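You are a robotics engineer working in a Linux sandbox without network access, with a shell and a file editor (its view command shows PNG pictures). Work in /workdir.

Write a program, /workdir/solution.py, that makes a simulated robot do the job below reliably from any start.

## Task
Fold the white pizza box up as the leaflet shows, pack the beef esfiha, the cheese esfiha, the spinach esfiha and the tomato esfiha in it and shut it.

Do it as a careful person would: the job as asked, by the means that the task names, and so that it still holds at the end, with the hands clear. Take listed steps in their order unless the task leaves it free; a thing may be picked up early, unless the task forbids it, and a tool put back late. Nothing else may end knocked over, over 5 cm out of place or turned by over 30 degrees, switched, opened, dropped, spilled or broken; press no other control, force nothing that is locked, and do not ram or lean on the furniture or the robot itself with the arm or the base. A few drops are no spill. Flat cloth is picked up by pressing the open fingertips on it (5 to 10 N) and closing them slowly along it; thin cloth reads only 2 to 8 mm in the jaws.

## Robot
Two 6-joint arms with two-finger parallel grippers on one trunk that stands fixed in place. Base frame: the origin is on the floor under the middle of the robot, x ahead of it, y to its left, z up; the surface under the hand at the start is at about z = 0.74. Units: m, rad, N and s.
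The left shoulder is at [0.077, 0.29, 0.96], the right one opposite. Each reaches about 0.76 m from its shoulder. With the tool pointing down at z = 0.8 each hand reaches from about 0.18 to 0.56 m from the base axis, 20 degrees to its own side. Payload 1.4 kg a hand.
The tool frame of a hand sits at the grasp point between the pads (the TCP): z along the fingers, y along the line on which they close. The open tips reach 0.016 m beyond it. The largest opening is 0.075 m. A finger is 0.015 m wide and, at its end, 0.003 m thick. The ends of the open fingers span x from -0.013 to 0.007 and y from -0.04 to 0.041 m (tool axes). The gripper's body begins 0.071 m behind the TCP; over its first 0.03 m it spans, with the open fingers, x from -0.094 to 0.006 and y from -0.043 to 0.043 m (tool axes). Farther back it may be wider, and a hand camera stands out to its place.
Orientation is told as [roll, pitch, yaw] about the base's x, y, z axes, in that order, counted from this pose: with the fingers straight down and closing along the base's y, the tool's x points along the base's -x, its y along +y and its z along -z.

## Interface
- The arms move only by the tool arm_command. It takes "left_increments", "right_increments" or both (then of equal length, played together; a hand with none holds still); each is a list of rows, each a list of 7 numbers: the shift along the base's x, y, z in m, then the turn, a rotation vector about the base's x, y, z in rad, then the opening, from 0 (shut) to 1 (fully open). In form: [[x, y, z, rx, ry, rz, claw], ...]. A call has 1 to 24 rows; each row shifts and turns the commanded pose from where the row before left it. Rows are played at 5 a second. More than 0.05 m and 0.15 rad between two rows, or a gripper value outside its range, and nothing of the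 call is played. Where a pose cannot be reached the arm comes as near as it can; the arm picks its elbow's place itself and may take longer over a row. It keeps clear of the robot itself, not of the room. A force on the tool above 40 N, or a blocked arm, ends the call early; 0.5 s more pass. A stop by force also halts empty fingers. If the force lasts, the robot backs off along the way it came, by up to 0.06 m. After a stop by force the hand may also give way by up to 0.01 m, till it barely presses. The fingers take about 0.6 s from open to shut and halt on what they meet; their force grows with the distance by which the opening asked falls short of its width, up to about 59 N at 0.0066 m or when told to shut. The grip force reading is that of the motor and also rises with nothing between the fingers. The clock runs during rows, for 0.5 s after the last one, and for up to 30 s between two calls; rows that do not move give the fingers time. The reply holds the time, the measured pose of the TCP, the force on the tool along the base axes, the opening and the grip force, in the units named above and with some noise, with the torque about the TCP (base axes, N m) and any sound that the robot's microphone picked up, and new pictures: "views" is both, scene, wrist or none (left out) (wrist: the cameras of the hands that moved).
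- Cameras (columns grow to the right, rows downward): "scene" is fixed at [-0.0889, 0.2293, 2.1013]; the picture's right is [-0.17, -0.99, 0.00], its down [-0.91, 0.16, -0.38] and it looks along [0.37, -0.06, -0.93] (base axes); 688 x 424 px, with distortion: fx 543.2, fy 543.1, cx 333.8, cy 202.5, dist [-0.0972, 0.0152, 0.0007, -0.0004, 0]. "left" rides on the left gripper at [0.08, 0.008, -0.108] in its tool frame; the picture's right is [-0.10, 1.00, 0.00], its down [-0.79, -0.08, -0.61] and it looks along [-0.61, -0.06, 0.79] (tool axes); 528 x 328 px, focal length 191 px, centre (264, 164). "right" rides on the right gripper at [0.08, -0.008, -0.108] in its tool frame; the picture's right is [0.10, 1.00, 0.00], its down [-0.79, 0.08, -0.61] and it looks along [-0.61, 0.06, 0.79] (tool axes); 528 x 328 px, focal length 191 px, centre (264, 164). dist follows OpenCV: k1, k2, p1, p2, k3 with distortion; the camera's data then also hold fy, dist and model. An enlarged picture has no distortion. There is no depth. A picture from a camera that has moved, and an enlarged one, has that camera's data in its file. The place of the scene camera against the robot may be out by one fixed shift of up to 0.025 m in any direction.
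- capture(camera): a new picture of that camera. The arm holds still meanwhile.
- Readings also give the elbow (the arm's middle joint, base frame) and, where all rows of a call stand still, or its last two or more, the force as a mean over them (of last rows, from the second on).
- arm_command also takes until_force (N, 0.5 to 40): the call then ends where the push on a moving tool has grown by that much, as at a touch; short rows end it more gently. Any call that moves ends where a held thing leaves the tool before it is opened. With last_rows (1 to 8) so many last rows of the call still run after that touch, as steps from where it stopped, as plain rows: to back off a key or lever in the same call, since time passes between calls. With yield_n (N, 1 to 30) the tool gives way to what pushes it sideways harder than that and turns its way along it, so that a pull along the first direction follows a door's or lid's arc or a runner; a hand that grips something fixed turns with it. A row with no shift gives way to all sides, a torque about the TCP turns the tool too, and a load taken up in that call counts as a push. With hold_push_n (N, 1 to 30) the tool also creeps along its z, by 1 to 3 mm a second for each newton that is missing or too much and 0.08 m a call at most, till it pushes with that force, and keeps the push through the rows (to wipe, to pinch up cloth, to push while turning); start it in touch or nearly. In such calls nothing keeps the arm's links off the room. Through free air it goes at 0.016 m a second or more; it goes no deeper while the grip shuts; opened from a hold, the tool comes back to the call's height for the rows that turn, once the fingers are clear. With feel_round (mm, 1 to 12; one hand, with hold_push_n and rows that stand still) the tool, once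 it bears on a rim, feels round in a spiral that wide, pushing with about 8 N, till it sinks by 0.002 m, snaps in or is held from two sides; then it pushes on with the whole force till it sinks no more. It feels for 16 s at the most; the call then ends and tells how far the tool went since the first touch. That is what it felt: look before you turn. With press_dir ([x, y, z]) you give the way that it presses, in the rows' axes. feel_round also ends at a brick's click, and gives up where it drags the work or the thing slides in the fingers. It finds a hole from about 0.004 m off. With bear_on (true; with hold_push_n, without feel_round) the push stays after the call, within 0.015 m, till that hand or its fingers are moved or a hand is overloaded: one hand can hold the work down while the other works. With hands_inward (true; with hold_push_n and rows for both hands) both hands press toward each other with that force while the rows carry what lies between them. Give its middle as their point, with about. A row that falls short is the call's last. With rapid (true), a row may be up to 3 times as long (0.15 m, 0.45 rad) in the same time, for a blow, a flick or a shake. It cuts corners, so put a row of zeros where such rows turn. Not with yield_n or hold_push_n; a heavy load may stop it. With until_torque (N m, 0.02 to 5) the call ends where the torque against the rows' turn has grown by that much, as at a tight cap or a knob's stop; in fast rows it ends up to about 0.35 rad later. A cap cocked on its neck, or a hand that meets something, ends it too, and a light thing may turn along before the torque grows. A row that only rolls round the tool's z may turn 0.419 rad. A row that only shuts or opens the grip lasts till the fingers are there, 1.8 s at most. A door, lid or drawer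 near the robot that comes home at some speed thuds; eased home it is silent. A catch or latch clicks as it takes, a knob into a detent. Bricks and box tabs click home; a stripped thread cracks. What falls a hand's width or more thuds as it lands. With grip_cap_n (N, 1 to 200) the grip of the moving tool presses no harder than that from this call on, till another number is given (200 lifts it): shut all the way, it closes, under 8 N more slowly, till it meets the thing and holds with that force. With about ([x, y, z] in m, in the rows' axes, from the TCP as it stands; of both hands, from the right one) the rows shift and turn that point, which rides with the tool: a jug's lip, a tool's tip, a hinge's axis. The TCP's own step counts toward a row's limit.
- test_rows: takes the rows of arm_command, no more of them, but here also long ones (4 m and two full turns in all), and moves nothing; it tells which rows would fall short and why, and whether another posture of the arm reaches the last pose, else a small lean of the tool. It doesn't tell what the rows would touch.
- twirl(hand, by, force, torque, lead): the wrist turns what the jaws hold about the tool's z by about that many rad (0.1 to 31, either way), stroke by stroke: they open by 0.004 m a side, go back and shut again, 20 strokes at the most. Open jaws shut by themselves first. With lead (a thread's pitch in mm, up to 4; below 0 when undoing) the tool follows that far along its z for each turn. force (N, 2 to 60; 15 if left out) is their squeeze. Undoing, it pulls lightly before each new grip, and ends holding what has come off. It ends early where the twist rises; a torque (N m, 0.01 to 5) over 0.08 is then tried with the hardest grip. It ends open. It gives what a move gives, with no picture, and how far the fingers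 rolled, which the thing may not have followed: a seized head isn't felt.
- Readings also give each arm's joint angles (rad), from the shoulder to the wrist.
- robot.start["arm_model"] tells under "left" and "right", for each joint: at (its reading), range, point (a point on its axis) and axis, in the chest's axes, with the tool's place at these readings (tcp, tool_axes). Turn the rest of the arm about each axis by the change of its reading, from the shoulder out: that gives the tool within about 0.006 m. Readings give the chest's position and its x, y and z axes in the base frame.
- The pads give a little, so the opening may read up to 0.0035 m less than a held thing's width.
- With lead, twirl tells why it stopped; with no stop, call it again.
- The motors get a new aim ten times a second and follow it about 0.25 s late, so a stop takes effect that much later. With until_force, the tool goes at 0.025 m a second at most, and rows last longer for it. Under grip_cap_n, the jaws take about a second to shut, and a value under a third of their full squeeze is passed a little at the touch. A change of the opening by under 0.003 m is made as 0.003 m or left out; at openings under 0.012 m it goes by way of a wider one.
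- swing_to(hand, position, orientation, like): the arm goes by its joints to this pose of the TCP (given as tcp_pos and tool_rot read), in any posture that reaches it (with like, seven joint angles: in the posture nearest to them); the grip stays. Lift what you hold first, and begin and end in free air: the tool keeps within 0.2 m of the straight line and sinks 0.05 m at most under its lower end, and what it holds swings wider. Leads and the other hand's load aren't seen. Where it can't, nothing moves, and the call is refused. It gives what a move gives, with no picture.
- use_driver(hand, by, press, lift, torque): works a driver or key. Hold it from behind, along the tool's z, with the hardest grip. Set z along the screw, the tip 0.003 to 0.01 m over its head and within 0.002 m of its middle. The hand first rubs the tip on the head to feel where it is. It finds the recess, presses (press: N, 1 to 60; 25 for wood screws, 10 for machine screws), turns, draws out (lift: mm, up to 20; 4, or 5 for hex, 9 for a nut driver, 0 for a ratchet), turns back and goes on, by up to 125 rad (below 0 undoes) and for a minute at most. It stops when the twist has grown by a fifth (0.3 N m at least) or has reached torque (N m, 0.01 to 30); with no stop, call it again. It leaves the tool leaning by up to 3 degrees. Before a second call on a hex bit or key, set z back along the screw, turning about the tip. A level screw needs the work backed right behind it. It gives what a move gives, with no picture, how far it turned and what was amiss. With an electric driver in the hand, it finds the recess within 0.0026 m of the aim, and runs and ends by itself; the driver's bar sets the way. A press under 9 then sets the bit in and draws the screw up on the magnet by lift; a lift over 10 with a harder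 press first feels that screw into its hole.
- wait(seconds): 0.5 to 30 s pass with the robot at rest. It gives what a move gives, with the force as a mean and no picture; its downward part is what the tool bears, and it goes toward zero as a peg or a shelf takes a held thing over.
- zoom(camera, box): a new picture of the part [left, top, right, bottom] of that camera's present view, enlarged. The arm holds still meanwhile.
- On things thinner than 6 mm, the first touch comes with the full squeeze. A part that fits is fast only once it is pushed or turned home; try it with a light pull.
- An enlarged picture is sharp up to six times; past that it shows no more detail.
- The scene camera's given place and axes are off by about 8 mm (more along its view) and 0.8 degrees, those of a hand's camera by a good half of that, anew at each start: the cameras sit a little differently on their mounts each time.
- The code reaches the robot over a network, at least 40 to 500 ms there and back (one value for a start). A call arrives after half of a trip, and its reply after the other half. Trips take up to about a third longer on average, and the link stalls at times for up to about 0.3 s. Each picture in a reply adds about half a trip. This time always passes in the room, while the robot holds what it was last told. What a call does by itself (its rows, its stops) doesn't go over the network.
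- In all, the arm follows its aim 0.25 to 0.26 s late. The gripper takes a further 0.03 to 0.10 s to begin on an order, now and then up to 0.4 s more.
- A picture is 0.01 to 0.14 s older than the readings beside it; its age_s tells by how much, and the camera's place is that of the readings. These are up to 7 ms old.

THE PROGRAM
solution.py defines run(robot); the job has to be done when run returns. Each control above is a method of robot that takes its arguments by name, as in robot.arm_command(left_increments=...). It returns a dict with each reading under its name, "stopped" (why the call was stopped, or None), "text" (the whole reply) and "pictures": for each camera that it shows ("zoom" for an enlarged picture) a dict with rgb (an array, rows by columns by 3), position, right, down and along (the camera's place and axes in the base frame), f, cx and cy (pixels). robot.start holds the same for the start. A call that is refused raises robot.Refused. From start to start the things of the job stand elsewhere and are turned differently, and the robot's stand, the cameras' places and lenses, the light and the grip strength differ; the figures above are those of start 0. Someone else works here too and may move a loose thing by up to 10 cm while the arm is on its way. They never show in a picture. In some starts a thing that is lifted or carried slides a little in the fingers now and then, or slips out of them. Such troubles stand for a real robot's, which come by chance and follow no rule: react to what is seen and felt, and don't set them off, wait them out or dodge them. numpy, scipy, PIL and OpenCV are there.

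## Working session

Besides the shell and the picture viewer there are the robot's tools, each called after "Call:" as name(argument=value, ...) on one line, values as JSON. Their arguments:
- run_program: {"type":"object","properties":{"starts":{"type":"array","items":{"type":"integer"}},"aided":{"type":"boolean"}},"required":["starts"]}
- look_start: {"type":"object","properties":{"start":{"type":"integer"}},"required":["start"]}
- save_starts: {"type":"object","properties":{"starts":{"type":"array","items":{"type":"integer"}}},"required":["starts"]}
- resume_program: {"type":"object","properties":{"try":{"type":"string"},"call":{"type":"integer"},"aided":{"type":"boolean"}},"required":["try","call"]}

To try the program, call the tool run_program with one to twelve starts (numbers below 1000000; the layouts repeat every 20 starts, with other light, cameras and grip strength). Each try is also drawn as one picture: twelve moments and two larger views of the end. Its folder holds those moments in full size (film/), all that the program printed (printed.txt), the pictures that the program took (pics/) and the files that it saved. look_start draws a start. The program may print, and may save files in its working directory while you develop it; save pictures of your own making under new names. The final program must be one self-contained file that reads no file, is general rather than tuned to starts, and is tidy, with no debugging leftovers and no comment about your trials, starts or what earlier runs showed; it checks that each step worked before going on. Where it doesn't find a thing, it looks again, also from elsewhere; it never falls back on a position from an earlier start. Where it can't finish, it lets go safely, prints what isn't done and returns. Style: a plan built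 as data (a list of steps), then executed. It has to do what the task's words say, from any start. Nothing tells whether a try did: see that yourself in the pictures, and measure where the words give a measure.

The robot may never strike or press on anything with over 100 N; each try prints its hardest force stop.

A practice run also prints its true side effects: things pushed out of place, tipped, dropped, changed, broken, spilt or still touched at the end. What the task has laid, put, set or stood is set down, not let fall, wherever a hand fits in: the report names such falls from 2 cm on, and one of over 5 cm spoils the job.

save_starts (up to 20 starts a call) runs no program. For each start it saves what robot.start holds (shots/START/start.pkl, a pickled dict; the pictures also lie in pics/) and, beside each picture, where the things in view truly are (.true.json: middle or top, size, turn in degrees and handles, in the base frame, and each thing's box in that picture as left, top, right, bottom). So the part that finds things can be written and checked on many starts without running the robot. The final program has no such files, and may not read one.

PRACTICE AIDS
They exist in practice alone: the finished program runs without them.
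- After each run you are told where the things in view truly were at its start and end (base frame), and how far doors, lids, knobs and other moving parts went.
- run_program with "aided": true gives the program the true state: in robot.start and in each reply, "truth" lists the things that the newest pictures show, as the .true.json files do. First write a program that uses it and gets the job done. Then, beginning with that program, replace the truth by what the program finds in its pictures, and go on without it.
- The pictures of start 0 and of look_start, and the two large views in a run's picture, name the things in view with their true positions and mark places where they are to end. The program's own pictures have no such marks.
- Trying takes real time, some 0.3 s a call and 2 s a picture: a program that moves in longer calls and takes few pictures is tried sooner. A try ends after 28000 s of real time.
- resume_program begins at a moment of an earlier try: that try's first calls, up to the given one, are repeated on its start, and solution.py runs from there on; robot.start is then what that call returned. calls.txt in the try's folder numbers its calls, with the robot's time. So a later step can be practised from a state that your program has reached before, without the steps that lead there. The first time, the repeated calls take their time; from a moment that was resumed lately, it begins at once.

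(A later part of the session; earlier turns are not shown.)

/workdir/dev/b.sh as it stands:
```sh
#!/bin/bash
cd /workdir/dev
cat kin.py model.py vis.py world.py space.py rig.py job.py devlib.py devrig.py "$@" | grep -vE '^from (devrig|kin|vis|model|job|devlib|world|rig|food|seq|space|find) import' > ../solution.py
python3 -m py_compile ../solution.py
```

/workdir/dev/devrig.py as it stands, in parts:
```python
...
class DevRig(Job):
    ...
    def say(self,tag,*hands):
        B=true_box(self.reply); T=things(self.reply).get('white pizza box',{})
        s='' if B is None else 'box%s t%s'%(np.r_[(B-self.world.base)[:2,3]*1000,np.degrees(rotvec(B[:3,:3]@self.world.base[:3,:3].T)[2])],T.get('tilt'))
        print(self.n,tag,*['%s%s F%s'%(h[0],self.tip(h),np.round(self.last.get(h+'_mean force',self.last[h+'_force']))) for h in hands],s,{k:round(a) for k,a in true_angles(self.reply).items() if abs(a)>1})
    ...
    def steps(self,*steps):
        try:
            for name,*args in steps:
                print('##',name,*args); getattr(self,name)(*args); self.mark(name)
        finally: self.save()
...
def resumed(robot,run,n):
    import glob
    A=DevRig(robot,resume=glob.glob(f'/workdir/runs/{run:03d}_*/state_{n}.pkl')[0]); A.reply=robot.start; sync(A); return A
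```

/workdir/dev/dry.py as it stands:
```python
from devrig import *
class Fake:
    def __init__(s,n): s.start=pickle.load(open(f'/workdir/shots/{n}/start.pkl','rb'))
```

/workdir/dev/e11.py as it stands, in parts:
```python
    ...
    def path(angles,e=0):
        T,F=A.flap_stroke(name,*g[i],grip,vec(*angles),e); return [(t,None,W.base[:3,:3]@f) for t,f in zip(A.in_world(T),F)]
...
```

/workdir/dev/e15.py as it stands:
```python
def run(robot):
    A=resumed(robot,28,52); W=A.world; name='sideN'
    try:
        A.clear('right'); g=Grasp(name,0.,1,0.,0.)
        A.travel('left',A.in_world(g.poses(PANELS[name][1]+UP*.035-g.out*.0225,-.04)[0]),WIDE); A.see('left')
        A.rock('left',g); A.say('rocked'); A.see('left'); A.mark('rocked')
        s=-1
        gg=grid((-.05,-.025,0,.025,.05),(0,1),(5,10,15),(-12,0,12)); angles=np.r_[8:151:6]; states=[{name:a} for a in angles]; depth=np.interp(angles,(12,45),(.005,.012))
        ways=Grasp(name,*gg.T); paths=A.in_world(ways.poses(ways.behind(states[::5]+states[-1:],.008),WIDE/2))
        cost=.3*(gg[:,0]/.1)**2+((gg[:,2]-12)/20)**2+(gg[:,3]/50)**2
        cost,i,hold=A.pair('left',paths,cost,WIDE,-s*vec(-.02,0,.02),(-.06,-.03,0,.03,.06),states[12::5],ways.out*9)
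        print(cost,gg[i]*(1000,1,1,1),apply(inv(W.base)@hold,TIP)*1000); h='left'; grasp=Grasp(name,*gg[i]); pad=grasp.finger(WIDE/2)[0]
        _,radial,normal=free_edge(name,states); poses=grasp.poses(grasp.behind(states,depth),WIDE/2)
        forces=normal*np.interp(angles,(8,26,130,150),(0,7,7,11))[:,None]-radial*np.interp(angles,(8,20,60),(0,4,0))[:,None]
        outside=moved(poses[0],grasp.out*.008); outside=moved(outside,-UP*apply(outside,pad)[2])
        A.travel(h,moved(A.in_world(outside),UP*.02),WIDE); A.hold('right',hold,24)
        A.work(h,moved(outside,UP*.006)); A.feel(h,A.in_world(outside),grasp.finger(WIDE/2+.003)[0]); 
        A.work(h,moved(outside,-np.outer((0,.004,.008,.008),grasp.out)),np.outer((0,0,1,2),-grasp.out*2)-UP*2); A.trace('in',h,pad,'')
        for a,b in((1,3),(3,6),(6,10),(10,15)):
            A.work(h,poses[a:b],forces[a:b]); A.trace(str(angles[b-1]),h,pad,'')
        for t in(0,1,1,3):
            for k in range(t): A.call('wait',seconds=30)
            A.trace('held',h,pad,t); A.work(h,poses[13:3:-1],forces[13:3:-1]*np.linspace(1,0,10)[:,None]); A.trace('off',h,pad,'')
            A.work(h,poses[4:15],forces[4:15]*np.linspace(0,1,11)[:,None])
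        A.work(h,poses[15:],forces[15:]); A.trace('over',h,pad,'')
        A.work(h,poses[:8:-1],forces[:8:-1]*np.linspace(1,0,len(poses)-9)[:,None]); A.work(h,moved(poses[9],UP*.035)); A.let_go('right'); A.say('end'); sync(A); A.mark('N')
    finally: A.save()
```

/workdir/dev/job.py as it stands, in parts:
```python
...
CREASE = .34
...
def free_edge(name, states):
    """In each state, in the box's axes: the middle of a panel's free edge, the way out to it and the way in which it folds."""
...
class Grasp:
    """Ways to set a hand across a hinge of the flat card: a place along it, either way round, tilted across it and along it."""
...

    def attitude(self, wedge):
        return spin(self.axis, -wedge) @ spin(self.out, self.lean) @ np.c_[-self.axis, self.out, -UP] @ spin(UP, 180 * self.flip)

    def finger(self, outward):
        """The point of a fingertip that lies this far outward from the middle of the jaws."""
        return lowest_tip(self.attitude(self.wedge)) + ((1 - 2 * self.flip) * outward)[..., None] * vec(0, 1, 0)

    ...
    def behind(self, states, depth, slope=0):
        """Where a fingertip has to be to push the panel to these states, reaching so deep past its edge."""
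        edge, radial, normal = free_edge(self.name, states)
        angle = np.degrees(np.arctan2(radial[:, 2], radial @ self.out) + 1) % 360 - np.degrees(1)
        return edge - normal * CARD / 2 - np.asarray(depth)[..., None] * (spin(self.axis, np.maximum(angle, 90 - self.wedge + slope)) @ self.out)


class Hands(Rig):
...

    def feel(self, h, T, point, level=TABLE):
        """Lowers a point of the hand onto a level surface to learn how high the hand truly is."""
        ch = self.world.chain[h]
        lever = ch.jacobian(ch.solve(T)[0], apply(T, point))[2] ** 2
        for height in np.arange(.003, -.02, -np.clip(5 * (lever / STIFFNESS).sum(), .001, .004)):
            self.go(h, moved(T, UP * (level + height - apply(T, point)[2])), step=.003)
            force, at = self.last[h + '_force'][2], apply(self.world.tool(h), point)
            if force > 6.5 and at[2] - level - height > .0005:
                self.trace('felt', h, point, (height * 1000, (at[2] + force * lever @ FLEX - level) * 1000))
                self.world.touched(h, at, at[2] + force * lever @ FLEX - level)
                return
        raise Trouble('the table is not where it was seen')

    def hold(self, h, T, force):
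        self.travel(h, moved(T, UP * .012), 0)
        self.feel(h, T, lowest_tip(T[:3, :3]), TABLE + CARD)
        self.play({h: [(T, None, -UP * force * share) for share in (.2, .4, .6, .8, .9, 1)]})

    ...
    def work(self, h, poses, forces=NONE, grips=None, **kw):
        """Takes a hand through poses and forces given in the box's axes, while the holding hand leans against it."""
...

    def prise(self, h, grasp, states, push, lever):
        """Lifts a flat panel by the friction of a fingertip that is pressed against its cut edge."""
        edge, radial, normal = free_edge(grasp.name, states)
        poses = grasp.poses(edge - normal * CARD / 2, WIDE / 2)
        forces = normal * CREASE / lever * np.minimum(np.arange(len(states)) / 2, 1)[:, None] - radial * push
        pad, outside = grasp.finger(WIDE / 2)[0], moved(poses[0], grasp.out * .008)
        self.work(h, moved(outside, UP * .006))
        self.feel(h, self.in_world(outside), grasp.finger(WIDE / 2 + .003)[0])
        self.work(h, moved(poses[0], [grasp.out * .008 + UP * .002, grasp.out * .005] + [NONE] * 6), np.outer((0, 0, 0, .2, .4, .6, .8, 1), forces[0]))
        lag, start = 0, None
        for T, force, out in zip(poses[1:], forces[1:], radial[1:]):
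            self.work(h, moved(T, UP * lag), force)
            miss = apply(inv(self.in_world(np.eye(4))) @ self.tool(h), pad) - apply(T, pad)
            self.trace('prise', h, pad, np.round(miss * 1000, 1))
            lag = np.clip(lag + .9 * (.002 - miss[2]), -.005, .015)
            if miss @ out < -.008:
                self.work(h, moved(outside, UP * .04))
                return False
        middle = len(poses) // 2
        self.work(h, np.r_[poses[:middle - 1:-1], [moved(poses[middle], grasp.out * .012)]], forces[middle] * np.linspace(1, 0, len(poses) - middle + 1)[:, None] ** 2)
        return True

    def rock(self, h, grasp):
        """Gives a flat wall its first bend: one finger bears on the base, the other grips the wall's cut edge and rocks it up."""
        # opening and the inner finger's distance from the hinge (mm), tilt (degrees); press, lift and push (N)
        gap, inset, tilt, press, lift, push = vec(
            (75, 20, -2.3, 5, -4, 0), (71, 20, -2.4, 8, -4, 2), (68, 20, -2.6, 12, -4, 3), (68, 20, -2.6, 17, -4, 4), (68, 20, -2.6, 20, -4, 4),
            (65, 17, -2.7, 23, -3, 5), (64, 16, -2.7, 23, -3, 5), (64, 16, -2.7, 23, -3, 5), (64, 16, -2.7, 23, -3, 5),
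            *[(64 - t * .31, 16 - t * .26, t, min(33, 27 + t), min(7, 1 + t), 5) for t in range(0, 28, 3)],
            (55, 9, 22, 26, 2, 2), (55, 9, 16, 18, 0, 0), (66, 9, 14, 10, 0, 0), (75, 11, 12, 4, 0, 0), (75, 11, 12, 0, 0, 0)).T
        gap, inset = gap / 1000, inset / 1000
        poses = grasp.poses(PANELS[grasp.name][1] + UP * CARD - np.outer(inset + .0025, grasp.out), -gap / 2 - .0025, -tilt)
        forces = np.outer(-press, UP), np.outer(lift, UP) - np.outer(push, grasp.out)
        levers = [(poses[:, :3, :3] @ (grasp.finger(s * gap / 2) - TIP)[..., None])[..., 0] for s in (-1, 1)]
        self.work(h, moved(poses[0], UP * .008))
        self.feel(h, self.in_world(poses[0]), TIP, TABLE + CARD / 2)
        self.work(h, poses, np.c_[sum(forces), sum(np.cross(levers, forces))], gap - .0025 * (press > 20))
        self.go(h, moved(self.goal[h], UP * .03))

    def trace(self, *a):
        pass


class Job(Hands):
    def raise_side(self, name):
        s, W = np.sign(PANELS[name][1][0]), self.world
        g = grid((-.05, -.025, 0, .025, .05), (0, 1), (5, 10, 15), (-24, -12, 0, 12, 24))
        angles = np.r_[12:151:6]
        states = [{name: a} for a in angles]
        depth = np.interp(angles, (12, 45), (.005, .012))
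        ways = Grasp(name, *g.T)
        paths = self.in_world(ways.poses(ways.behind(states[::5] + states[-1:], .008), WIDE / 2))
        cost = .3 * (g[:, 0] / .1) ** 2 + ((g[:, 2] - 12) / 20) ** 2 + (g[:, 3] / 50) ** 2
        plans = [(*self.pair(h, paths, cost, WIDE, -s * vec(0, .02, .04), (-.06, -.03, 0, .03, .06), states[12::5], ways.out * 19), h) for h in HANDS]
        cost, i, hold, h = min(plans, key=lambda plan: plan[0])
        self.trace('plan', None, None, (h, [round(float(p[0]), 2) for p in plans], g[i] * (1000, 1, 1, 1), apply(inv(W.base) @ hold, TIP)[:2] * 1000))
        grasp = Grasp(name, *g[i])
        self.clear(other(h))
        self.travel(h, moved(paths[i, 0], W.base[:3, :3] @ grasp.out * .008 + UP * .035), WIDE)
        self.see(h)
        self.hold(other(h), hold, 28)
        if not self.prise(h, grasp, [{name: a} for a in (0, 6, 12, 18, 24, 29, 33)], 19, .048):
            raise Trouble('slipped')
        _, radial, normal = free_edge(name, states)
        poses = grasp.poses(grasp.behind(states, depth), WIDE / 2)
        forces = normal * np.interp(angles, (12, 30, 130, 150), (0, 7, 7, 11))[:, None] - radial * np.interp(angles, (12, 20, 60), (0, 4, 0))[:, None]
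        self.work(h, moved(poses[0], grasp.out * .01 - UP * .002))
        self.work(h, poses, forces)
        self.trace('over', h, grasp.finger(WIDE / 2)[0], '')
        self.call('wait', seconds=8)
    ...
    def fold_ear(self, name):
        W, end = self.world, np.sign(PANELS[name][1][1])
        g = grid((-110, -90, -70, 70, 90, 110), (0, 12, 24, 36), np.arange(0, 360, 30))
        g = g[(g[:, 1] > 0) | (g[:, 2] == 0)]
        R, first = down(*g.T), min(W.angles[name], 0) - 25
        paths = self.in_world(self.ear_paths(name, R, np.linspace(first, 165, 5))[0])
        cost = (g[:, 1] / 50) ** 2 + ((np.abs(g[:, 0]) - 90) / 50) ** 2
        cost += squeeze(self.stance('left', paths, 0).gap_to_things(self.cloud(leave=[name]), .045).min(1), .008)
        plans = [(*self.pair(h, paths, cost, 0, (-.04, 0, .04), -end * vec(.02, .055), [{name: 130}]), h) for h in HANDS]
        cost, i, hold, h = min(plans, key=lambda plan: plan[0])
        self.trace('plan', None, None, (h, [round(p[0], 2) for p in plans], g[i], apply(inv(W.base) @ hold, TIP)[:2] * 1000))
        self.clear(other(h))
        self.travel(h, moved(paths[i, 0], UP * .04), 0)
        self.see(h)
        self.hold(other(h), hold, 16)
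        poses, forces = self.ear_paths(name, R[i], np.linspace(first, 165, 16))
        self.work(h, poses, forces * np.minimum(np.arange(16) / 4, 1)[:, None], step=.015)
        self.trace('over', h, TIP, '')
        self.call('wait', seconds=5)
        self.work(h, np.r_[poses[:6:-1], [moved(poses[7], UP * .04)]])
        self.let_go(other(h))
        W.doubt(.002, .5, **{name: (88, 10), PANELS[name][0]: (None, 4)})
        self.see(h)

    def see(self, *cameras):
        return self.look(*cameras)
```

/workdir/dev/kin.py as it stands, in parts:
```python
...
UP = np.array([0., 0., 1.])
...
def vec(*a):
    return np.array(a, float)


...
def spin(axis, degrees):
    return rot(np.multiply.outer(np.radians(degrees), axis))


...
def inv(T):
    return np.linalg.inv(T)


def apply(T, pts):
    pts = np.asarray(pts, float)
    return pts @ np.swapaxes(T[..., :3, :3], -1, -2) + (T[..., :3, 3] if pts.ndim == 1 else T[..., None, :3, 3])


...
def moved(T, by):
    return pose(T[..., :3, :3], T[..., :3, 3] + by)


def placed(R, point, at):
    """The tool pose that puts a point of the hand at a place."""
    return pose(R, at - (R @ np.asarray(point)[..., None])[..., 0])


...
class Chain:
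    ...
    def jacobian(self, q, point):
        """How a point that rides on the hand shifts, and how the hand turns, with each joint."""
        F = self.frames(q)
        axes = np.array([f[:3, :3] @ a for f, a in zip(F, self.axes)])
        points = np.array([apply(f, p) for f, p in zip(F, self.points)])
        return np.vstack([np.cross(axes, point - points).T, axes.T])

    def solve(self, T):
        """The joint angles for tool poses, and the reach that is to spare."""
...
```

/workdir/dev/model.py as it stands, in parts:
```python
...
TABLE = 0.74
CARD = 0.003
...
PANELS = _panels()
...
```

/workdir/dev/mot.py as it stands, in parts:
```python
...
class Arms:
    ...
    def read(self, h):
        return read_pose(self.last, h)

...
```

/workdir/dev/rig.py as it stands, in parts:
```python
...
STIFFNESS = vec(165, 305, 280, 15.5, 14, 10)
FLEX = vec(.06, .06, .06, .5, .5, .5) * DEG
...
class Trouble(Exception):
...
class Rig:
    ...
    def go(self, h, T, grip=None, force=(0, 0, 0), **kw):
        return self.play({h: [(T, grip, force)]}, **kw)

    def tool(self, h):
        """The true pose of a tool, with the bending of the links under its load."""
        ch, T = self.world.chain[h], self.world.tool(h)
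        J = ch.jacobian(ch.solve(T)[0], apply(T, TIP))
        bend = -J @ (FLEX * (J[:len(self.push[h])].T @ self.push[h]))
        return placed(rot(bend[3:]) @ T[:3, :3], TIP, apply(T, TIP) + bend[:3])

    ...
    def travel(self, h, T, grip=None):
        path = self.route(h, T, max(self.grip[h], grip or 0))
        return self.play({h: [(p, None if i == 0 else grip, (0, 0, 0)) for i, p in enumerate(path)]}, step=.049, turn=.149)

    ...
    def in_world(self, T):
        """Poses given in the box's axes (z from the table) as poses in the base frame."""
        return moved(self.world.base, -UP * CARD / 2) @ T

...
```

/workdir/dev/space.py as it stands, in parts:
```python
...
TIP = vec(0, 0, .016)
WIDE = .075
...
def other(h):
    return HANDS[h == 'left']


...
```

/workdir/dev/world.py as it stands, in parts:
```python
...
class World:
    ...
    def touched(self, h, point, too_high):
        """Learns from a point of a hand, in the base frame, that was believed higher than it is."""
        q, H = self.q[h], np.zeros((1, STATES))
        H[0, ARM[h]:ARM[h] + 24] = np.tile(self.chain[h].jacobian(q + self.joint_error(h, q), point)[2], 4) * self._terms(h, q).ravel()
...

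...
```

Call:
resume_program(try="028_start17", call=52, aided=true)

```text
start 17: the program ran to its end; ended at 322 s after 49 calls; force stops 0; side effects: none; picture: runs/034_start17/film.png
truly, at the start (base frame, m): white pizza box middle [0.381, 0.153, 0.741], turned 14.0 degrees; beef esfiha middle [0.253, -0.211, 0.752], turned -97.0 degrees; white pizza box inside top [0.381, 0.155, 0.743], turned 14.0 degrees; cheese esfiha middle [0.327, -0.163, 0.752], turned -27.0 degrees; spinach esfiha middle [0.388, -0.227, 0.752], turned 43.0 degrees; tomato esfiha middle [0.462, -0.179, 0.752], turned 113.0 degrees; esfiha tray middle [0.358, -0.195, 0.744], turned -97.0 degrees; white pizza box left side middle [0.269, 0.125, 0.741], turned to 0.0 degrees (shut 90.0, open 0.0); white pizza box left front ear middle [0.299, 0.006, 0.741], turned to -0.0 degrees (shut 90.0, open 0.0); white pizza box front wall middle [0.41, 0.036, 0.741], turned to -0.0 degrees (shut 90.0, open 0.0); white pizza box wall top middle [0.417, 0.009, 0.741], turned to -0.0 degrees (shut 90.0, open 0.0); white pizza box inner wall middle [0.424, -0.017, 0.741], turned to 0.0 degrees (shut 90.0, open 0.0); white pizza box left back ear middle [0.24, 0.242, 0.741], turned to 0.0 degrees (shut 90.0, open 0.0); white pizza box back wall middle [0.352, 0.27, 0.741], turned to -0.0 degrees (shut 90.0, open 0.0); white pizza box right side middle [0.494, 0.181, 0.741], turned to 0.0 degrees (shut 90.0, open 0.0); white pizza box right front ear middle [0.523, 0.062, 0.741], turned to -0.0 degrees (shut 90.0, open 0.0)
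truly, at the end (base frame, m): white pizza box middle [0.378, 0.156, 0.741], turned 14.0 degrees; beef esfiha middle [0.253, -0.211, 0.752], turned -97.0 degrees; white pizza box inside top [0.378, 0.157, 0.743], turned 14.0 degrees; tomato esfiha middle [0.462, -0.179, 0.752], turned 113.0 degrees; white pizza box front wall middle [0.408, 0.039, 0.742], turned to 0.3 degrees (shut 90.0, open 0.0); white pizza box left side middle [0.266, 0.127, 0.743], turned to 3.8 degrees (shut 90.0, open 0.0); white pizza box wall top middle [0.414, 0.012, 0.742], turned to -0.0 degrees (shut 90.0, open 0.0); white pizza box right side middle [0.467, 0.178, 0.766], turned to 88.7 degrees (shut 90.0, open 0.0); white pizza box left front ear middle [0.296, 0.009, 0.743], turned to -0.0 degrees (shut 90.0, open 0.0); white pizza box inner wall middle [0.421, -0.014, 0.742], turned to -0.0 degrees (shut 90.0, open 0.0); white pizza box right front ear middle [0.507, 0.064, 0.765], turned to -21.9 degrees (shut 90.0, open 0.0); white pizza box left back ear middle [0.237, 0.244, 0.743], turned to 0.0 degrees (shut 90.0, open 0.0); white pizza box back wall middle [0.348, 0.273, 0.742], turned to 0.0 degrees (shut 90.0, open 0.0); white pizza box right back ear middle [0.448, 0.295, 0.765], turned to -22.0 degrees (shut 90.0, open 0.0); white pizza box left lid wing middle [0.217, 0.362, 0.742], turned to 0.0 degrees (shut 90.0, open 0.0); white pizza box lid middle [0.32, 0.385, 0.742], turned to -0.0 degrees (shut 90.0, open 0.0)
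truly, parts that move: white pizza box left side turns from 90 (shut) to 0 (open) degrees: 0 at the start, 0 to 11.7 on the way, 3.8 at the end; white pizza box left front ear turns from 90 (shut) to 0 (open) degrees: -0 at the start, -0 to -0 on the way, -0 at the end; white pizza box front wall turns from 90 (shut) to 0 (open) degrees: -0 at the start, -0 to 0.5 on the way, 0.3 at the end; white pizza box wall top turns from 90 (shut) to 0 (open) degrees: -0 at the start, -0 to -0 on the way, -0 at the end; white pizza box inner wall turns from 90 (shut) to 0 (open) degrees: 0 at the start, 0 to 0 on the way, -0 at the end; white pizza box left back ear turns from 90 (shut) to 0 (open) degrees: 0 at the start, 0 to 0.1 on the way, 0 at the end; white pizza box back wall turns from 90 (shut) to 0 (open) degrees: -0 at the start, -0 to 0.1 on the way, 0 at the end; white pizza box right side turns from 90 (shut) to 0 (open) degrees: 0 at the start, 0 to 89.2 on the way, 88.7 at the end
57 see l 0.84 [0. 0. 0. 0.] sideF=89(+0) bearF=-22(+0)
61 felt l [-110.7   -0.6    1.9] F [-1.  2.  7.] (np.float64(-0.9906748821862577), np.float64(1.0229628951038405)) sideF=89 bearF=-22 [0. 0.]
63 rocked box[0.6 0.2 0.3] t0 {'sideN': 4, 'sideF': 89, 'bearF': -22}
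65 see l 0.89 [-0.6 -0.2  0.  -0.3] sideN=4(-3) sideF=89(+0) bearF=-22(+0)
== rocked @call 65
0.7443248694393211 [25.  1. 10. 12.] [-17.  -29.8   1.6]
72 felt r [-22.2 -29.6   2.1] F [-3. -5. 12.] (np.float64(-13.000000000000002), np.float64(4.347280702326928)) sideN=4 sideF=89 fearF=-22 bearF=-22 [-0.8  3.4]
79 felt l [-150.1   21.5   -0.6] F [-1.  3. 14.] (np.float64(-1.5405836676220452), np.float64(0.3980774027578793)) sideN=4 sideF=89 fearF=-22 bearF=-22 [-1.   3.4]
80 in l [-146.8   23.    -0.4] F [-8.  3. 11.]  sideN=4 sideF=89 fearF=-22 bearF=-22 [-1.   3.4]
81 20 l [-139.2   23.7    8.2] F [-7.  1. -4.]  sideN=12 sideF=89 fearF=-22 bearF=-22 [-1.   3.4]
82 38 l [-109.9   16.4   20.3] F [-0. -1. -2.]  sideN=4 sideF=89 fearF=-22 bearF=-22 [-1.   3.4]
83 62 l [-90.4  15.5  33.4] F [-1.  2. -1.]  sideN=4 sideF=89 fearF=-22 bearF=-22 [-1.   3.4]
84 92 l [-67.6  16.   39.1] F [-1.  1.  0.]  sideN=4 sideF=89 fearF=-22 bearF=-22 [-1.2  3.4]
84 held l [-67.6  16.   39.1] F [-1.  1.  0.] 0 sideN=4 sideF=89 fearF=-22 bearF=-22 [-1.2  3.4]
85 off l [-129.4   20.5   16.2] F [2. 1. 1.]  sideN=4 sideF=89 fearF=-22 bearF=-22 [-1.2  3.4]
87 held l [-67.4  16.8  39.1] F [-1. -0.  1.] 1 sideN=4 sideF=89 fearF=-22 bearF=-22 [-1.6  3. ]
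88 off l [-128.6   20.1   14.5] F [ 0. -0.  1.]  sideN=4 sideF=89 fearF=-22 bearF=-22 [-1.6  3. ]
90 held l [-66.   15.9  39.5] F [-0. -0.  0.] 1 sideN=4 sideF=89 fearF=-22 bearF=-22 [-2.2  2.6]
91 off l [-128.1   20.3   14.8] F [0. 2. 1.]  sideN=4 sideF=89 fearF=-22 bearF=-22 [-2.2  2.6]
95 held l [-64.9  16.   38.5] F [-1. -0. -0.] 3 sideN=4 sideF=89 fearF=-22 bearF=-22 [-3.4  1.8]
96 off l [-127.8   21.8   15.3] F [1. 1. 1.]  sideN=4 sideF=89 fearF=-22 bearF=-22 [-3.4  1.8]
98 over l [-47.6  20.1  21.1] F [-1.  0.  2.]  sideF=89 sideN=4 fearF=-22 bearF=-22 [-3.4  1.8]
101 end box[-3.4  1.8 -0.3] t0 {'sideN': 4, 'sideF': 89, 'fearF': -22, 'bearF': -22}
== N @call 101
```

```bash
cd /workdir/dev; python3 - <<'E'
s=open('job.py').read()
a=s.index("    def feel(self"); b=s.index("    def hold(self")
s=s[:a]+'''    def softness(self, h, T, point=TIP):
        """How far a point of the hand gives way upward for each newton: in the motors, and in the links beyond them."""
        ch = self.world.chain[h]
        lever = ch.jacobian(ch.solve(T)[0], apply(T, point))[2] ** 2
        return (lever / STIFFNESS).sum(), lever @ FLEX

    def feel(self, h, T, point, level=TABLE):
        """Lowers a point of the hand onto a level surface to learn how high the hand truly is."""
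        give, flex = self.softness(h, T, point)
        T = moved(T, UP * (level + .003 - apply(T, point)[2]))
        for depth in np.arange(0, .014 + 8 * give, max(4 * give, .001)):
            self.go(h, T, force=-UP * depth / give)
            at = apply(self.world.tool(h), point)
            force = (at[2] - level - .003 + depth) / give
            if force > 4 and force + self.last[h + '_force'][2] > 12:
                self.trace('felt', h, point, vec(depth * 1000, force, (at[2] + force * flex - level) * 1000))
                self.world.touched(h, at, at[2] + force * flex - level)
                return
        raise Trouble('the table is not where it was seen')

'''+s[b:]
a=s.index("    def rock(self"); b=s.index("    def trace(self")
s=s[:a]+'''    def rock(self, h, grasp):
        """Gives a flat wall its first bend: one finger bears on the base, the other grips the wall's cut edge and rocks it up."""
        def stages(*rows):
            """Opening and the inner finger's distance from the hinge (mm), tilt (degrees); press, lift and push (N)."""
            gap, inset, tilt, press, lift, push = vec(*rows).T
            gap = gap / 1000
            poses = grasp.poses(PANELS[grasp.name][1] + UP * CARD - np.outer(inset / 1000 + .0025, grasp.out), -gap / 2 - .0025, -tilt)
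            forces = np.outer(-press, UP), np.outer(lift, UP) - np.outer(push, grasp.out)
            levers = [(poses[:, :3, :3] @ (grasp.finger(s * gap / 2) - TIP)[..., None])[..., 0] for s in (-1, 1)]
            return poses, np.c_[sum(forces), sum(np.cross(levers, forces))], gap - .003 * (press > 20)

        start = stages((75, 21, -2.3, 0, 0, 0))[0][0]
        self.travel(h, moved(self.in_world(start), UP * .03), WIDE)
        self.see(h)
        self.work(h, moved(start, UP * .008))
        self.feel(h, self.in_world(start), TIP, TABLE + CARD / 2)
        legs = [[(75, 21, -2.3, 5, -4, 0), (72, 21, -2.4, 8, -4, 2), (69, 21, -2.6, 12, -4, 3), (69, 21, -2.6, 16, -4, 3), (69, 21, -2.6, 20, -4, 4)],
                [(66, 18, -2.7, 24, -3, 5)] * 2]
        for k, tilt in enumerate((2, 8, 15, 22, 29)):
            legs += [[(63 - 3 * k, 15 - 2.6 * k, tilt - back, min(35, 31 + tilt), min(7, 2 + tilt), 6) for back in (4.5, 3, 1.5, 0)]]
        legs[-1] = [(54, 7.5, tilt, 35, 7, 6) for tilt in (24, 26, 28, 30)]
        rise = 0
        for leg in legs:
            poses, forces, grips = stages(*leg)
            self.work(h, moved(poses, UP * rise), forces, grips)
            rise += .6 * (self.last[h + '_force'][2] + forces[-1, 2]) * self.softness(h, self.goal[h])[0]
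            self.trace('rock', h, grasp.finger(self.last[h + '_opening'] / 2)[0], vec(self.last[h + '_opening'] * 1000, self.last[h + '_finger_force'], rise * 1000))
            bent = self.last[h + '_finger_force'] > 3
            if not bent and leg is not legs[0]:
                break
        gap, inset, tilt = leg[-1][:3]
        poses, forces, grips = stages((gap, inset, tilt * .8, 26, 2, 2), (gap, inset, tilt * .6, 21, 0, 0), (66, inset, tilt * .5, 10, 0, 0), *[(75, inset + 3, tilt * .4, 2, 0, 0)] * 2)
        self.work(h, np.r_[poses, [moved(poses[-1], UP * .03)]], np.r_[forces, 0 * forces[:1]], np.r_[grips, WIDE])
        return bent

'''+s[b:]
open('job.py','w').write(s)
s=open('e15.py').read()
s=s.replace("""        A.travel('left',A.in_world(g.poses(PANELS[name][1]+UP*.035-g.out*.0225,-.04)[0]),WIDE); A.see('left')\n""","")
s=s.replace("A.rock('left',g); A.say('rocked')","ok=A.rock('left',g); A.say('rocked')").replace("        s=-1\n","        if not ok: return\n        s=-1\n")
a=s.index("        outside=moved(poses[0]"); b=s.index("        for a,b in")
s=s[:a]+'''        outside=moved(poses[0],grasp.out*.01)
        A.travel(h,moved(A.in_world(outside),UP*.025),WIDE); A.hold('right',hold,24)
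        A.work(h,np.array([outside,poses[0]])); A.trace('in',h,pad,'')
'''+s[b:]
s=s.replace("np.r_[8:151:6]","np.r_[12:151:6]").replace("(8,26,130,150)","(12,30,130,150)").replace("(8,20,60)","(12,20,60)")
open('e15.py','w').write(s)
E
./b.sh e15.py
```

```text
(no output)
```

Call:
resume_program(try="028_start17", call=52, aided=true)

```text
start 17: the program ran to its end; ended at 113 s after 17 calls; force stops 0; side effects: none; picture: runs/035_start17/film.png
truly, at the start (base frame, m): white pizza box middle [0.381, 0.153, 0.741], turned 14.0 degrees; beef esfiha middle [0.253, -0.211, 0.752], turned -97.0 degrees; white pizza box inside top [0.381, 0.155, 0.743], turned 14.0 degrees; cheese esfiha middle [0.327, -0.163, 0.752], turned -27.0 degrees; spinach esfiha middle [0.388, -0.227, 0.752], turned 43.0 degrees; tomato esfiha middle [0.462, -0.179, 0.752], turned 113.0 degrees; esfiha tray middle [0.358, -0.195, 0.744], turned -97.0 degrees; white pizza box left side middle [0.269, 0.125, 0.741], turned to 0.0 degrees (shut 90.0, open 0.0); white pizza box left front ear middle [0.299, 0.006, 0.741], turned to -0.0 degrees (shut 90.0, open 0.0); white pizza box front wall middle [0.41, 0.036, 0.741], turned to -0.0 degrees (shut 90.0, open 0.0); white pizza box wall top middle [0.417, 0.009, 0.741], turned to -0.0 degrees (shut 90.0, open 0.0); white pizza box inner wall middle [0.424, -0.017, 0.741], turned to 0.0 degrees (shut 90.0, open 0.0); white pizza box left back ear middle [0.24, 0.242, 0.741], turned to 0.0 degrees (shut 90.0, open 0.0); white pizza box back wall middle [0.352, 0.27, 0.741], turned to -0.0 degrees (shut 90.0, open 0.0); white pizza box right side middle [0.494, 0.181, 0.741], turned to 0.0 degrees (shut 90.0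, open 0.0); white pizza box right front ear middle [0.523, 0.062, 0.741], turned to -0.0 degrees (shut 90.0, open 0.0)
truly, at the end (base frame, m): white pizza box middle [0.383, 0.155, 0.741], turned 15.0 degrees; beef esfiha middle [0.253, -0.211, 0.752], turned -97.0 degrees; white pizza box inside top [0.382, 0.156, 0.743], turned 15.0 degrees; cheese esfiha middle [0.327, -0.163, 0.752], turned -27.0 degrees; spinach esfiha middle [0.388, -0.227, 0.752], turned 43.0 degrees; tomato esfiha middle [0.462, -0.179, 0.752], turned 113.0 degrees; white pizza box left side middle [0.271, 0.125, 0.742], turned to 0.1 degrees (shut 90.0, open 0.0); white pizza box left front ear middle [0.302, 0.007, 0.742], turned to 0.3 degrees (shut 90.0, open 0.0); white pizza box front wall middle [0.413, 0.038, 0.742], turned to 0.2 degrees (shut 90.0, open 0.0); white pizza box back wall middle [0.352, 0.272, 0.742], turned to 0.2 degrees (shut 90.0, open 0.0); white pizza box wall top middle [0.42, 0.011, 0.742], turned to 0.0 degrees (shut 90.0, open 0.0); white pizza box right side middle [0.472, 0.178, 0.766], turned to 89.0 degrees (shut 90.0, open 0.0); white pizza box inner wall middle [0.427, -0.015, 0.742], turned to 0.0 degrees (shut 90.0, open 0.0); white pizza box left lid wing middle [0.22, 0.36, 0.742], turned to 0.0 degrees (shut 90.0, open 0.0); white pizza box right back ear middle [0.452, 0.295, 0.765], turned to -22.2 degrees (shut 90.0, open 0.0); white pizza box right front ear middle [0.513, 0.064, 0.765], turned to -22.1 degrees (shut 90.0, open 0.0)
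truly, parts that move: white pizza box left side turns from 90 (shut) to 0 (open) degrees: 0 at the start, 0 to 5.8 on the way, 0.1 at the end; white pizza box left front ear turns from 90 (shut) to 0 (open) degrees: -0 at the start, -0 to 0.3 on the way, 0.3 at the end; white pizza box front wall turns from 90 (shut) to 0 (open) degrees: -0 at the start, -0 to 0.2 on the way, 0.2 at the end; white pizza box wall top turns from 90 (shut) to 0 (open) degrees: -0 at the start, -0 to -0 on the way, 0 at the end; white pizza box inner wall turns from 90 (shut) to 0 (open) degrees: 0 at the start, 0 to 0 on the way, 0 at the end; white pizza box left back ear turns from 90 (shut) to 0 (open) degrees: 0 at the start, 0 to 0.2 on the way, 0.2 at the end; white pizza box back wall turns from 90 (shut) to 0 (open) degrees: -0 at the start, -0 to 0.3 on the way, 0.2 at the end; white pizza box right side turns from 90 (shut) to 0 (open) degrees: 0 at the start, 0 to 89.2 on the way, 89 at the end
57 see l 0.81 [0. 0. 0. 0.] sideF=89(+0) bearF=-22(+0)
62 felt l [-109.    -2.3    3. ] F [-4.  3.  8.] [4.8 5.2 0.8] sideF=89 fearF=-22 [0. 0.]
63 rock l [-140.6   -2.2    1.1] F [-6. -3. 26.] [68.9  0.1  0.4] sideF=89 fearF=-22 bearF=-22 [-1.2 -0.2]
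64 rock l [-138.4   -0.6    0.6] F [-2. -2. 29.] [65.3 14.4  0.9] sideF=89 fearF=-22 bearF=-22 [-1.8 -0.4]
65 rock l [-137.9   -1.6    5.8] F [-7. -1. 28.] [64.1 23.1  0.7] sideN=6 sideF=89 fearF=-22 bearF=-22 [-1.6 -0.4]
66 rock l [-140.    -1.5   12.7] F [-5. -0. 27.] [57.6  0.1  0.4] sideF=89 fearF=-22 [1.6 0.6]
67 rocked box[1.8 1.2 0.3] t0 {'sideF': 89, 'bearF': -22}
69 see l 0.86 [-1.8 -1.2  0.  -0.3] sideF=89(+0) bearF=-22(+0)
== rocked @call 69
```

```bash
cd /workdir/dev; cp job.py job_rock.py; python3 - <<'E'
s=open('job.py').read()
a=s.index("    def prise(self"); b=s.index("    def trace(self")
s=s[:a]+'''    def prise(self, h, grasp, states, push, lever):
        """Lifts a flat panel: one corner of a fingertip raises its cut edge a little by friction, and the other corner is rolled under it."""
        edge, radial, normal = free_edge(grasp.name, states)
        edge, side = edge - normal * CARD / 2 + grasp.along * grasp.axis, np.sign(grasp.lean)
        corner = TIP + (1 - 2 * grasp.flip) * vec(side[0] * .006, WIDE / 2, 0)
        lifts = np.maximum(CREASE / lever - push * radial[:, 2], 0)

        def poses(at, lean, yaw):
            return placed(spin(UP, side * yaw) @ grasp.attitude(grasp.wedge, side * lean), corner, at)

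        def where():
            return apply(inv(self.in_world(np.eye(4))) @ self.tool(h), corner)
        outside, full = poses(edge[0] + grasp.out * .007, 0, 8)[0], abs(grasp.lean[0])
        self.work(h, moved(outside, UP * .008))
        self.feel(h, self.in_world(outside), corner + (1 - 2 * grasp.flip) * vec(0, .003, 0))
        self.work(h, moved(outside, np.outer((0, 3, 7, 7, 7, 7, 7, 7), -grasp.out / 1000)), np.outer((0, 0, 0, .2, .4, .6, .8, 1), -grasp.out * push) - UP)
        self.trace('in', h, corner, '')
        legs = [(edge[0] + UP * z, [0], [8], lifts[0] * share) for z, share in ((.003, .2), (.0045, .3), (.005, .3))]
        legs += [(edge[0] + UP * .005, full * vec(.3, .65, 1, 1, 1), [8, 8, 8, 2, -4], lifts[0] * .3)]
        legs += [(at, [full], [-4], lift) for at, lift in zip(edge[1:], lifts[1:])]
        lag = 0
        for at, lean, yaw, lift in legs:
            self.work(h, poses(at + UP * lag, vec(*lean), vec(*yaw)), UP * lift - grasp.out * push)
            miss = where() - at
            self.trace('prise', h, corner, np.round(miss * 1000, 1))
            lag = np.clip(lag - .8 * miss[2], -.006, .015)
            if miss @ grasp.out < -.02:
                self.work(h, poses(at + UP * .03, full, 0))
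                return False
        self.work(h, poses(at + np.outer((0, 0, 0, .012), grasp.out), full, 0), np.outer((.6, .3, 0, 0), -grasp.out * push))
        return True

'''+s[b:]
s=s.replace('''    def attitude(self, wedge):
        return spin(self.axis, -wedge) @ spin(self.out, self.lean) @''','''    def attitude(self, wedge, lean=None):
        return spin(self.axis, -wedge) @ spin(self.out, self.lean if lean is None else lean) @''')
s=s.replace("(5, 10, 15), (-24, -12, 0, 12, 24))","(5, 10, 15), (-15, 15))")
s=s.replace('''        paths = self.in_world(ways.poses(ways.behind(states[::5] + states[-1:], .008), WIDE / 2))
''','''        tips = ways.behind(states[::5] + states[-1:], .008)
        paths = self.in_world(np.concatenate([Grasp(name, *(g * (1, 1, 1, 0)).T).poses(tips[:, :1], WIDE / 2), ways.poses(tips, WIDE / 2)], 1))
''').replace(" + (g[:, 3] / 50) ** 2\n","\n").replace("ways.out * 19","ways.out * 13")
s=s.replace("for a in (0, 6, 12, 18, 24, 29, 33)], 19, .048)","for a in (0, 11, 17, 24, 31, 37)], 13, .048)").replace("self.hold(other(h), hold, 28)","self.hold(other(h), hold, 26)")
open('job.py','w').write(s)
E
cat > e13.py <<'E'
def run(robot):
    A=resumed(robot,28,52); A.mute=()
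    A.steps(('raise_side','sideN'))
E
./b.sh e13.py; python3 - <<'E'
import sys; sys.path.insert(0,'/workdir/dev')
from dry import *
for name in('sideN','sideF'):
  for fl in(0,1):
    for ln in(-15.,15.):
        g=Grasp(name,0.,fl,10.,ln); side=np.sign(g.lean); c=TIP+(1-2*g.flip)*vec(side[0]*.006,WIDE/2,0); B=c*(-1,1,1)
        R=g.attitude(g.wedge)[0]; R0=(spin(UP,side*8)@g.attitude(g.wedge,side*0))[0]
        print(name,fl,ln,'A higher',(R@(c-B))[2]*1000,'A leads',-(R0@(c-B))@g.out*1000, 'outer',(R0@c)@g.out*1000)
E
```

```text
sideN 0 -15.0 A higher 3.058644026930146 A leads 1.6700772115207854 outer 32.984517152762194
sideN 0 15.0 A higher 3.058644026930146 A leads 1.6700772115207854 outer 32.984517152762194
sideN 1 -15.0 A higher 3.058644026930146 A leads 1.670077211520784 outer 32.984517152762194
sideN 1 15.0 A higher 3.058644026930146 A leads 1.6700772115207867 outer 32.98451715276219
sideF 0 -15.0 A higher 3.058644026930146 A leads 1.6700772115207854 outer 32.984517152762194
sideF 0 15.0 A higher 3.058644026930146 A leads 1.6700772115207854 outer 32.984517152762194
sideF 1 -15.0 A higher 3.058644026930146 A leads 1.670077211520784 outer 32.984517152762194
sideF 1 15.0 A higher 3.058644026930146 A leads 1.6700772115207867 outer 32.98451715276219
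```

Call:
resume_program(try="028_start17", call=52, aided=true)

```text
start 17: the program ran to its end; ended at 150 s after 34 calls; force stops 0; side effects: none; picture: runs/036_start17/film.png
truly, at the start (base frame, m): white pizza box middle [0.381, 0.153, 0.741], turned 14.0 degrees; beef esfiha middle [0.253, -0.211, 0.752], turned -97.0 degrees; white pizza box inside top [0.381, 0.155, 0.743], turned 14.0 degrees; cheese esfiha middle [0.327, -0.163, 0.752], turned -27.0 degrees; spinach esfiha middle [0.388, -0.227, 0.752], turned 43.0 degrees; tomato esfiha middle [0.462, -0.179, 0.752], turned 113.0 degrees; esfiha tray middle [0.358, -0.195, 0.744], turned -97.0 degrees; white pizza box left side middle [0.269, 0.125, 0.741], turned to 0.0 degrees (shut 90.0, open 0.0); white pizza box left front ear middle [0.299, 0.006, 0.741], turned to -0.0 degrees (shut 90.0, open 0.0); white pizza box front wall middle [0.41, 0.036, 0.741], turned to -0.0 degrees (shut 90.0, open 0.0); white pizza box wall top middle [0.417, 0.009, 0.741], turned to -0.0 degrees (shut 90.0, open 0.0); white pizza box inner wall middle [0.424, -0.017, 0.741], turned to 0.0 degrees (shut 90.0, open 0.0); white pizza box left back ear middle [0.24, 0.242, 0.741], turned to 0.0 degrees (shut 90.0, open 0.0); white pizza box back wall middle [0.352, 0.27, 0.741], turned to -0.0 degrees (shut 90.0, open 0.0); white pizza box right side middle [0.494, 0.181, 0.741], turned to 0.0 degrees (shut 90.0, open 0.0); white pizza box right front ear middle [0.523, 0.062, 0.741], turned to -0.0 degrees (shut 90.0, open 0.0)
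truly, at the end (base frame, m): white pizza box middle [0.381, 0.153, 0.741], turned 15.0 degrees; white pizza box inside top [0.381, 0.155, 0.743], turned 15.0 degrees; cheese esfiha middle [0.327, -0.163, 0.752], turned -27.0 degrees; spinach esfiha middle [0.388, -0.227, 0.752], turned 43.0 degrees; tomato esfiha middle [0.462, -0.179, 0.752], turned 113.0 degrees; white pizza box right side middle [0.47, 0.176, 0.766], turned to 89.2 degrees (shut 90.0, open 0.0); white pizza box left side middle [0.291, 0.13, 0.766], turned to 86.2 degrees (shut 90.0, open 0.0); white pizza box left front ear middle [0.316, 0.01, 0.765], turned to -12.0 degrees (shut 90.0, open 0.0); white pizza box back wall middle [0.351, 0.27, 0.742], turned to 0.1 degrees (shut 90.0, open 0.0); white pizza box front wall middle [0.412, 0.036, 0.742], turned to 0.0 degrees (shut 90.0, open 0.0); white pizza box right back ear middle [0.45, 0.293, 0.765], turned to -22.2 degrees (shut 90.0, open 0.0); white pizza box right front ear middle [0.511, 0.063, 0.765], turned to -22.2 degrees (shut 90.0, open 0.0); white pizza box wall top middle [0.419, 0.01, 0.742], turned to -0.0 degrees (shut 90.0, open 0.0); white pizza box left back ear middle [0.255, 0.244, 0.765], turned to -12.0 degrees (shut 90.0, open 0.0); white pizza box inner wall middle [0.426, -0.016, 0.742], turned to -0.0 degrees (shut 90.0, open 0.0); white pizza box lid middle [0.321, 0.382, 0.742], turned to -0.1 degrees (shut 90.0, open 0.0)
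truly, parts that move: white pizza box left side turns from 90 (shut) to 0 (open) degrees: 0 at the start, 0 to 145.8 on the way, 86.2 at the end; white pizza box left front ear turns from 90 (shut) to 0 (open) degrees: -0 at the start, -26.9 to -0 on the way, -12 at the end; white pizza box front wall turns from 90 (shut) to 0 (open) degrees: -0 at the start, -0 to -0 on the way, 0 at the end; white pizza box wall top turns from 90 (shut) to 0 (open) degrees: -0 at the start, -0 to -0 on the way, -0 at the end; white pizza box inner wall turns from 90 (shut) to 0 (open) degrees: 0 at the start, 0 to 0 on the way, -0 at the end; white pizza box left back ear turns from 90 (shut) to 0 (open) degrees: 0 at the start, -26.9 to 0.1 on the way, -12 at the end; white pizza box back wall turns from 90 (shut) to 0 (open) degrees: -0 at the start, -0 to 0.1 on the way, 0.1 at the end; white pizza box right side turns from 90 (shut) to 0 (open) degrees: 0 at the start, 0 to 89.2 on the way, 89.2 at the end
## raise_side sideN
plan ('right', [1.28, 0.94], array([-50.,   0.,  10., -15.]), array([24.7, -3. ]))
57 see r 0.77 [0. 0. 0. 0.] sideF=89(+0) fearF=-22(+0)
61 felt l [22.3 -0.1  4.8] F [ 2.  1. 10.] [8.3 5.1 1.2] sideF=89 bearF=-22 fearF=-22 [0. 0.]
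67 felt r [-151.6  -47.5    2.6] F [ 0. -0. 12.] [8.5 7.9 1.7] sideF=89 bearF=-22 fearF=-22 [ 0.  -0.2]
68 in r [-140.8  -54.7    1.2] F [-14.  -2.   1.]  sideF=89 bearF=-22 fearF=-22 [ 0.  -0.2]
69 prise r [-140.9  -55.     3.1] F [-12.   1.  -2.] [-1.8 -5.2  0.1] sideN=2 sideF=89 bearF=-22 fearF=-22 [ 0.  -0.2]
70 prise r [-141.1  -55.1    4.7] F [-11.   0.  -3.] [-1.9 -5.3  0.2] sideF=89 sideN=4 bearF=-22 fearF=-22 [ 0.  -0.2]
71 prise r [-141.1  -55.1    4.8] F [-9.  0. -2.] [-1.9 -5.3 -0.2] sideF=89 sideN=4 bearF=-22 fearF=-22 [ 0.  -0.2]
72 prise r [-144.   -56.5    5.1] F [-12.  -2.  -3.] [-4.9 -6.7  0.1] sideN=8 sideF=89 bearF=-22 fearF=-22 [ 0.  -0.2]
73 prise r [-143.6  -56.8    8.6] F [-12.  -1.  -4.] [-5.1 -7.  -0.5] sideN=12 sideF=89 bearF=-22 fearF=-22 [ 0.  -0.2]
74 prise r [-142.6  -56.4   12.9] F [-14.  -3.  -4.] [-4.6 -7.3 -1.1] sideN=17 sideF=89 bearF=-22 fearF=-22 [ 0.4 -0.4]
75 prise r [-140.9  -55.6   17.9] F [-12.  -2.  -4.] [-4.5 -6.9 -1.6] sideF=89 sideN=23 bearF=-22 fearF=-22 [ 0.6 -0.4]
76 prise r [-137.2  -55.3   25.7] F [-11.  -1.  -2.] [-3.3 -6.6  0.9] sideF=89 sideN=33 bearF=-22 fearF=-22 [ 0.6 -0.4]
77 prise r [-134.3  -55.1   29.9] F [-12.  -1.  -3.] [-3.1 -6.3  0.9] sideF=89 sideN=38 bearF=-22 fearF=-22 [ 0.6 -0.4]
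80 over r [-61.3 -49.   26.7] F [-5. -3. 15.]  sideF=89 sideN=142 fearN=-14 bearF=-22 fearF=-22 bearN=-14 [ 0.6 -0.4]
81 waited r [-59.7 -48.9  25. ] F [-3. -1. 12.]  sideF=89 sideN=146 fearN=-27 bearF=-22 fearF=-22 bearN=-27 [ 0.6 -0.4]
86 see r 0.80 [-0.6 -0.1  0.  -0.3] sideF=89(+0) sideN=86(-1) fearN=-12(+0) bearF=-22(+0) fearF=-22(+0) bearN=-12(+7)
== raise_side @call 86
```

```bash
cd /workdir/dev
cat > e13.py <<'E'
def run(robot):
    A=resumed(robot,36,86); A.mute=('felt',)
    A.steps(('fold_ear','fearN'),('fold_ear','fearF'),('fold_ear','bearN'),('fold_ear','bearF'))
E
python3 - <<'E'
s=open('job.py').read()
s=s.replace("(h, [round(p[0], 2) for p in plans], g[i], apply","(h, [round(float(p[0]), 2) for p in plans], g[i], apply")
open('job.py','w').write(s)
E
./b.sh e13.py
```

```text
(no output)
```

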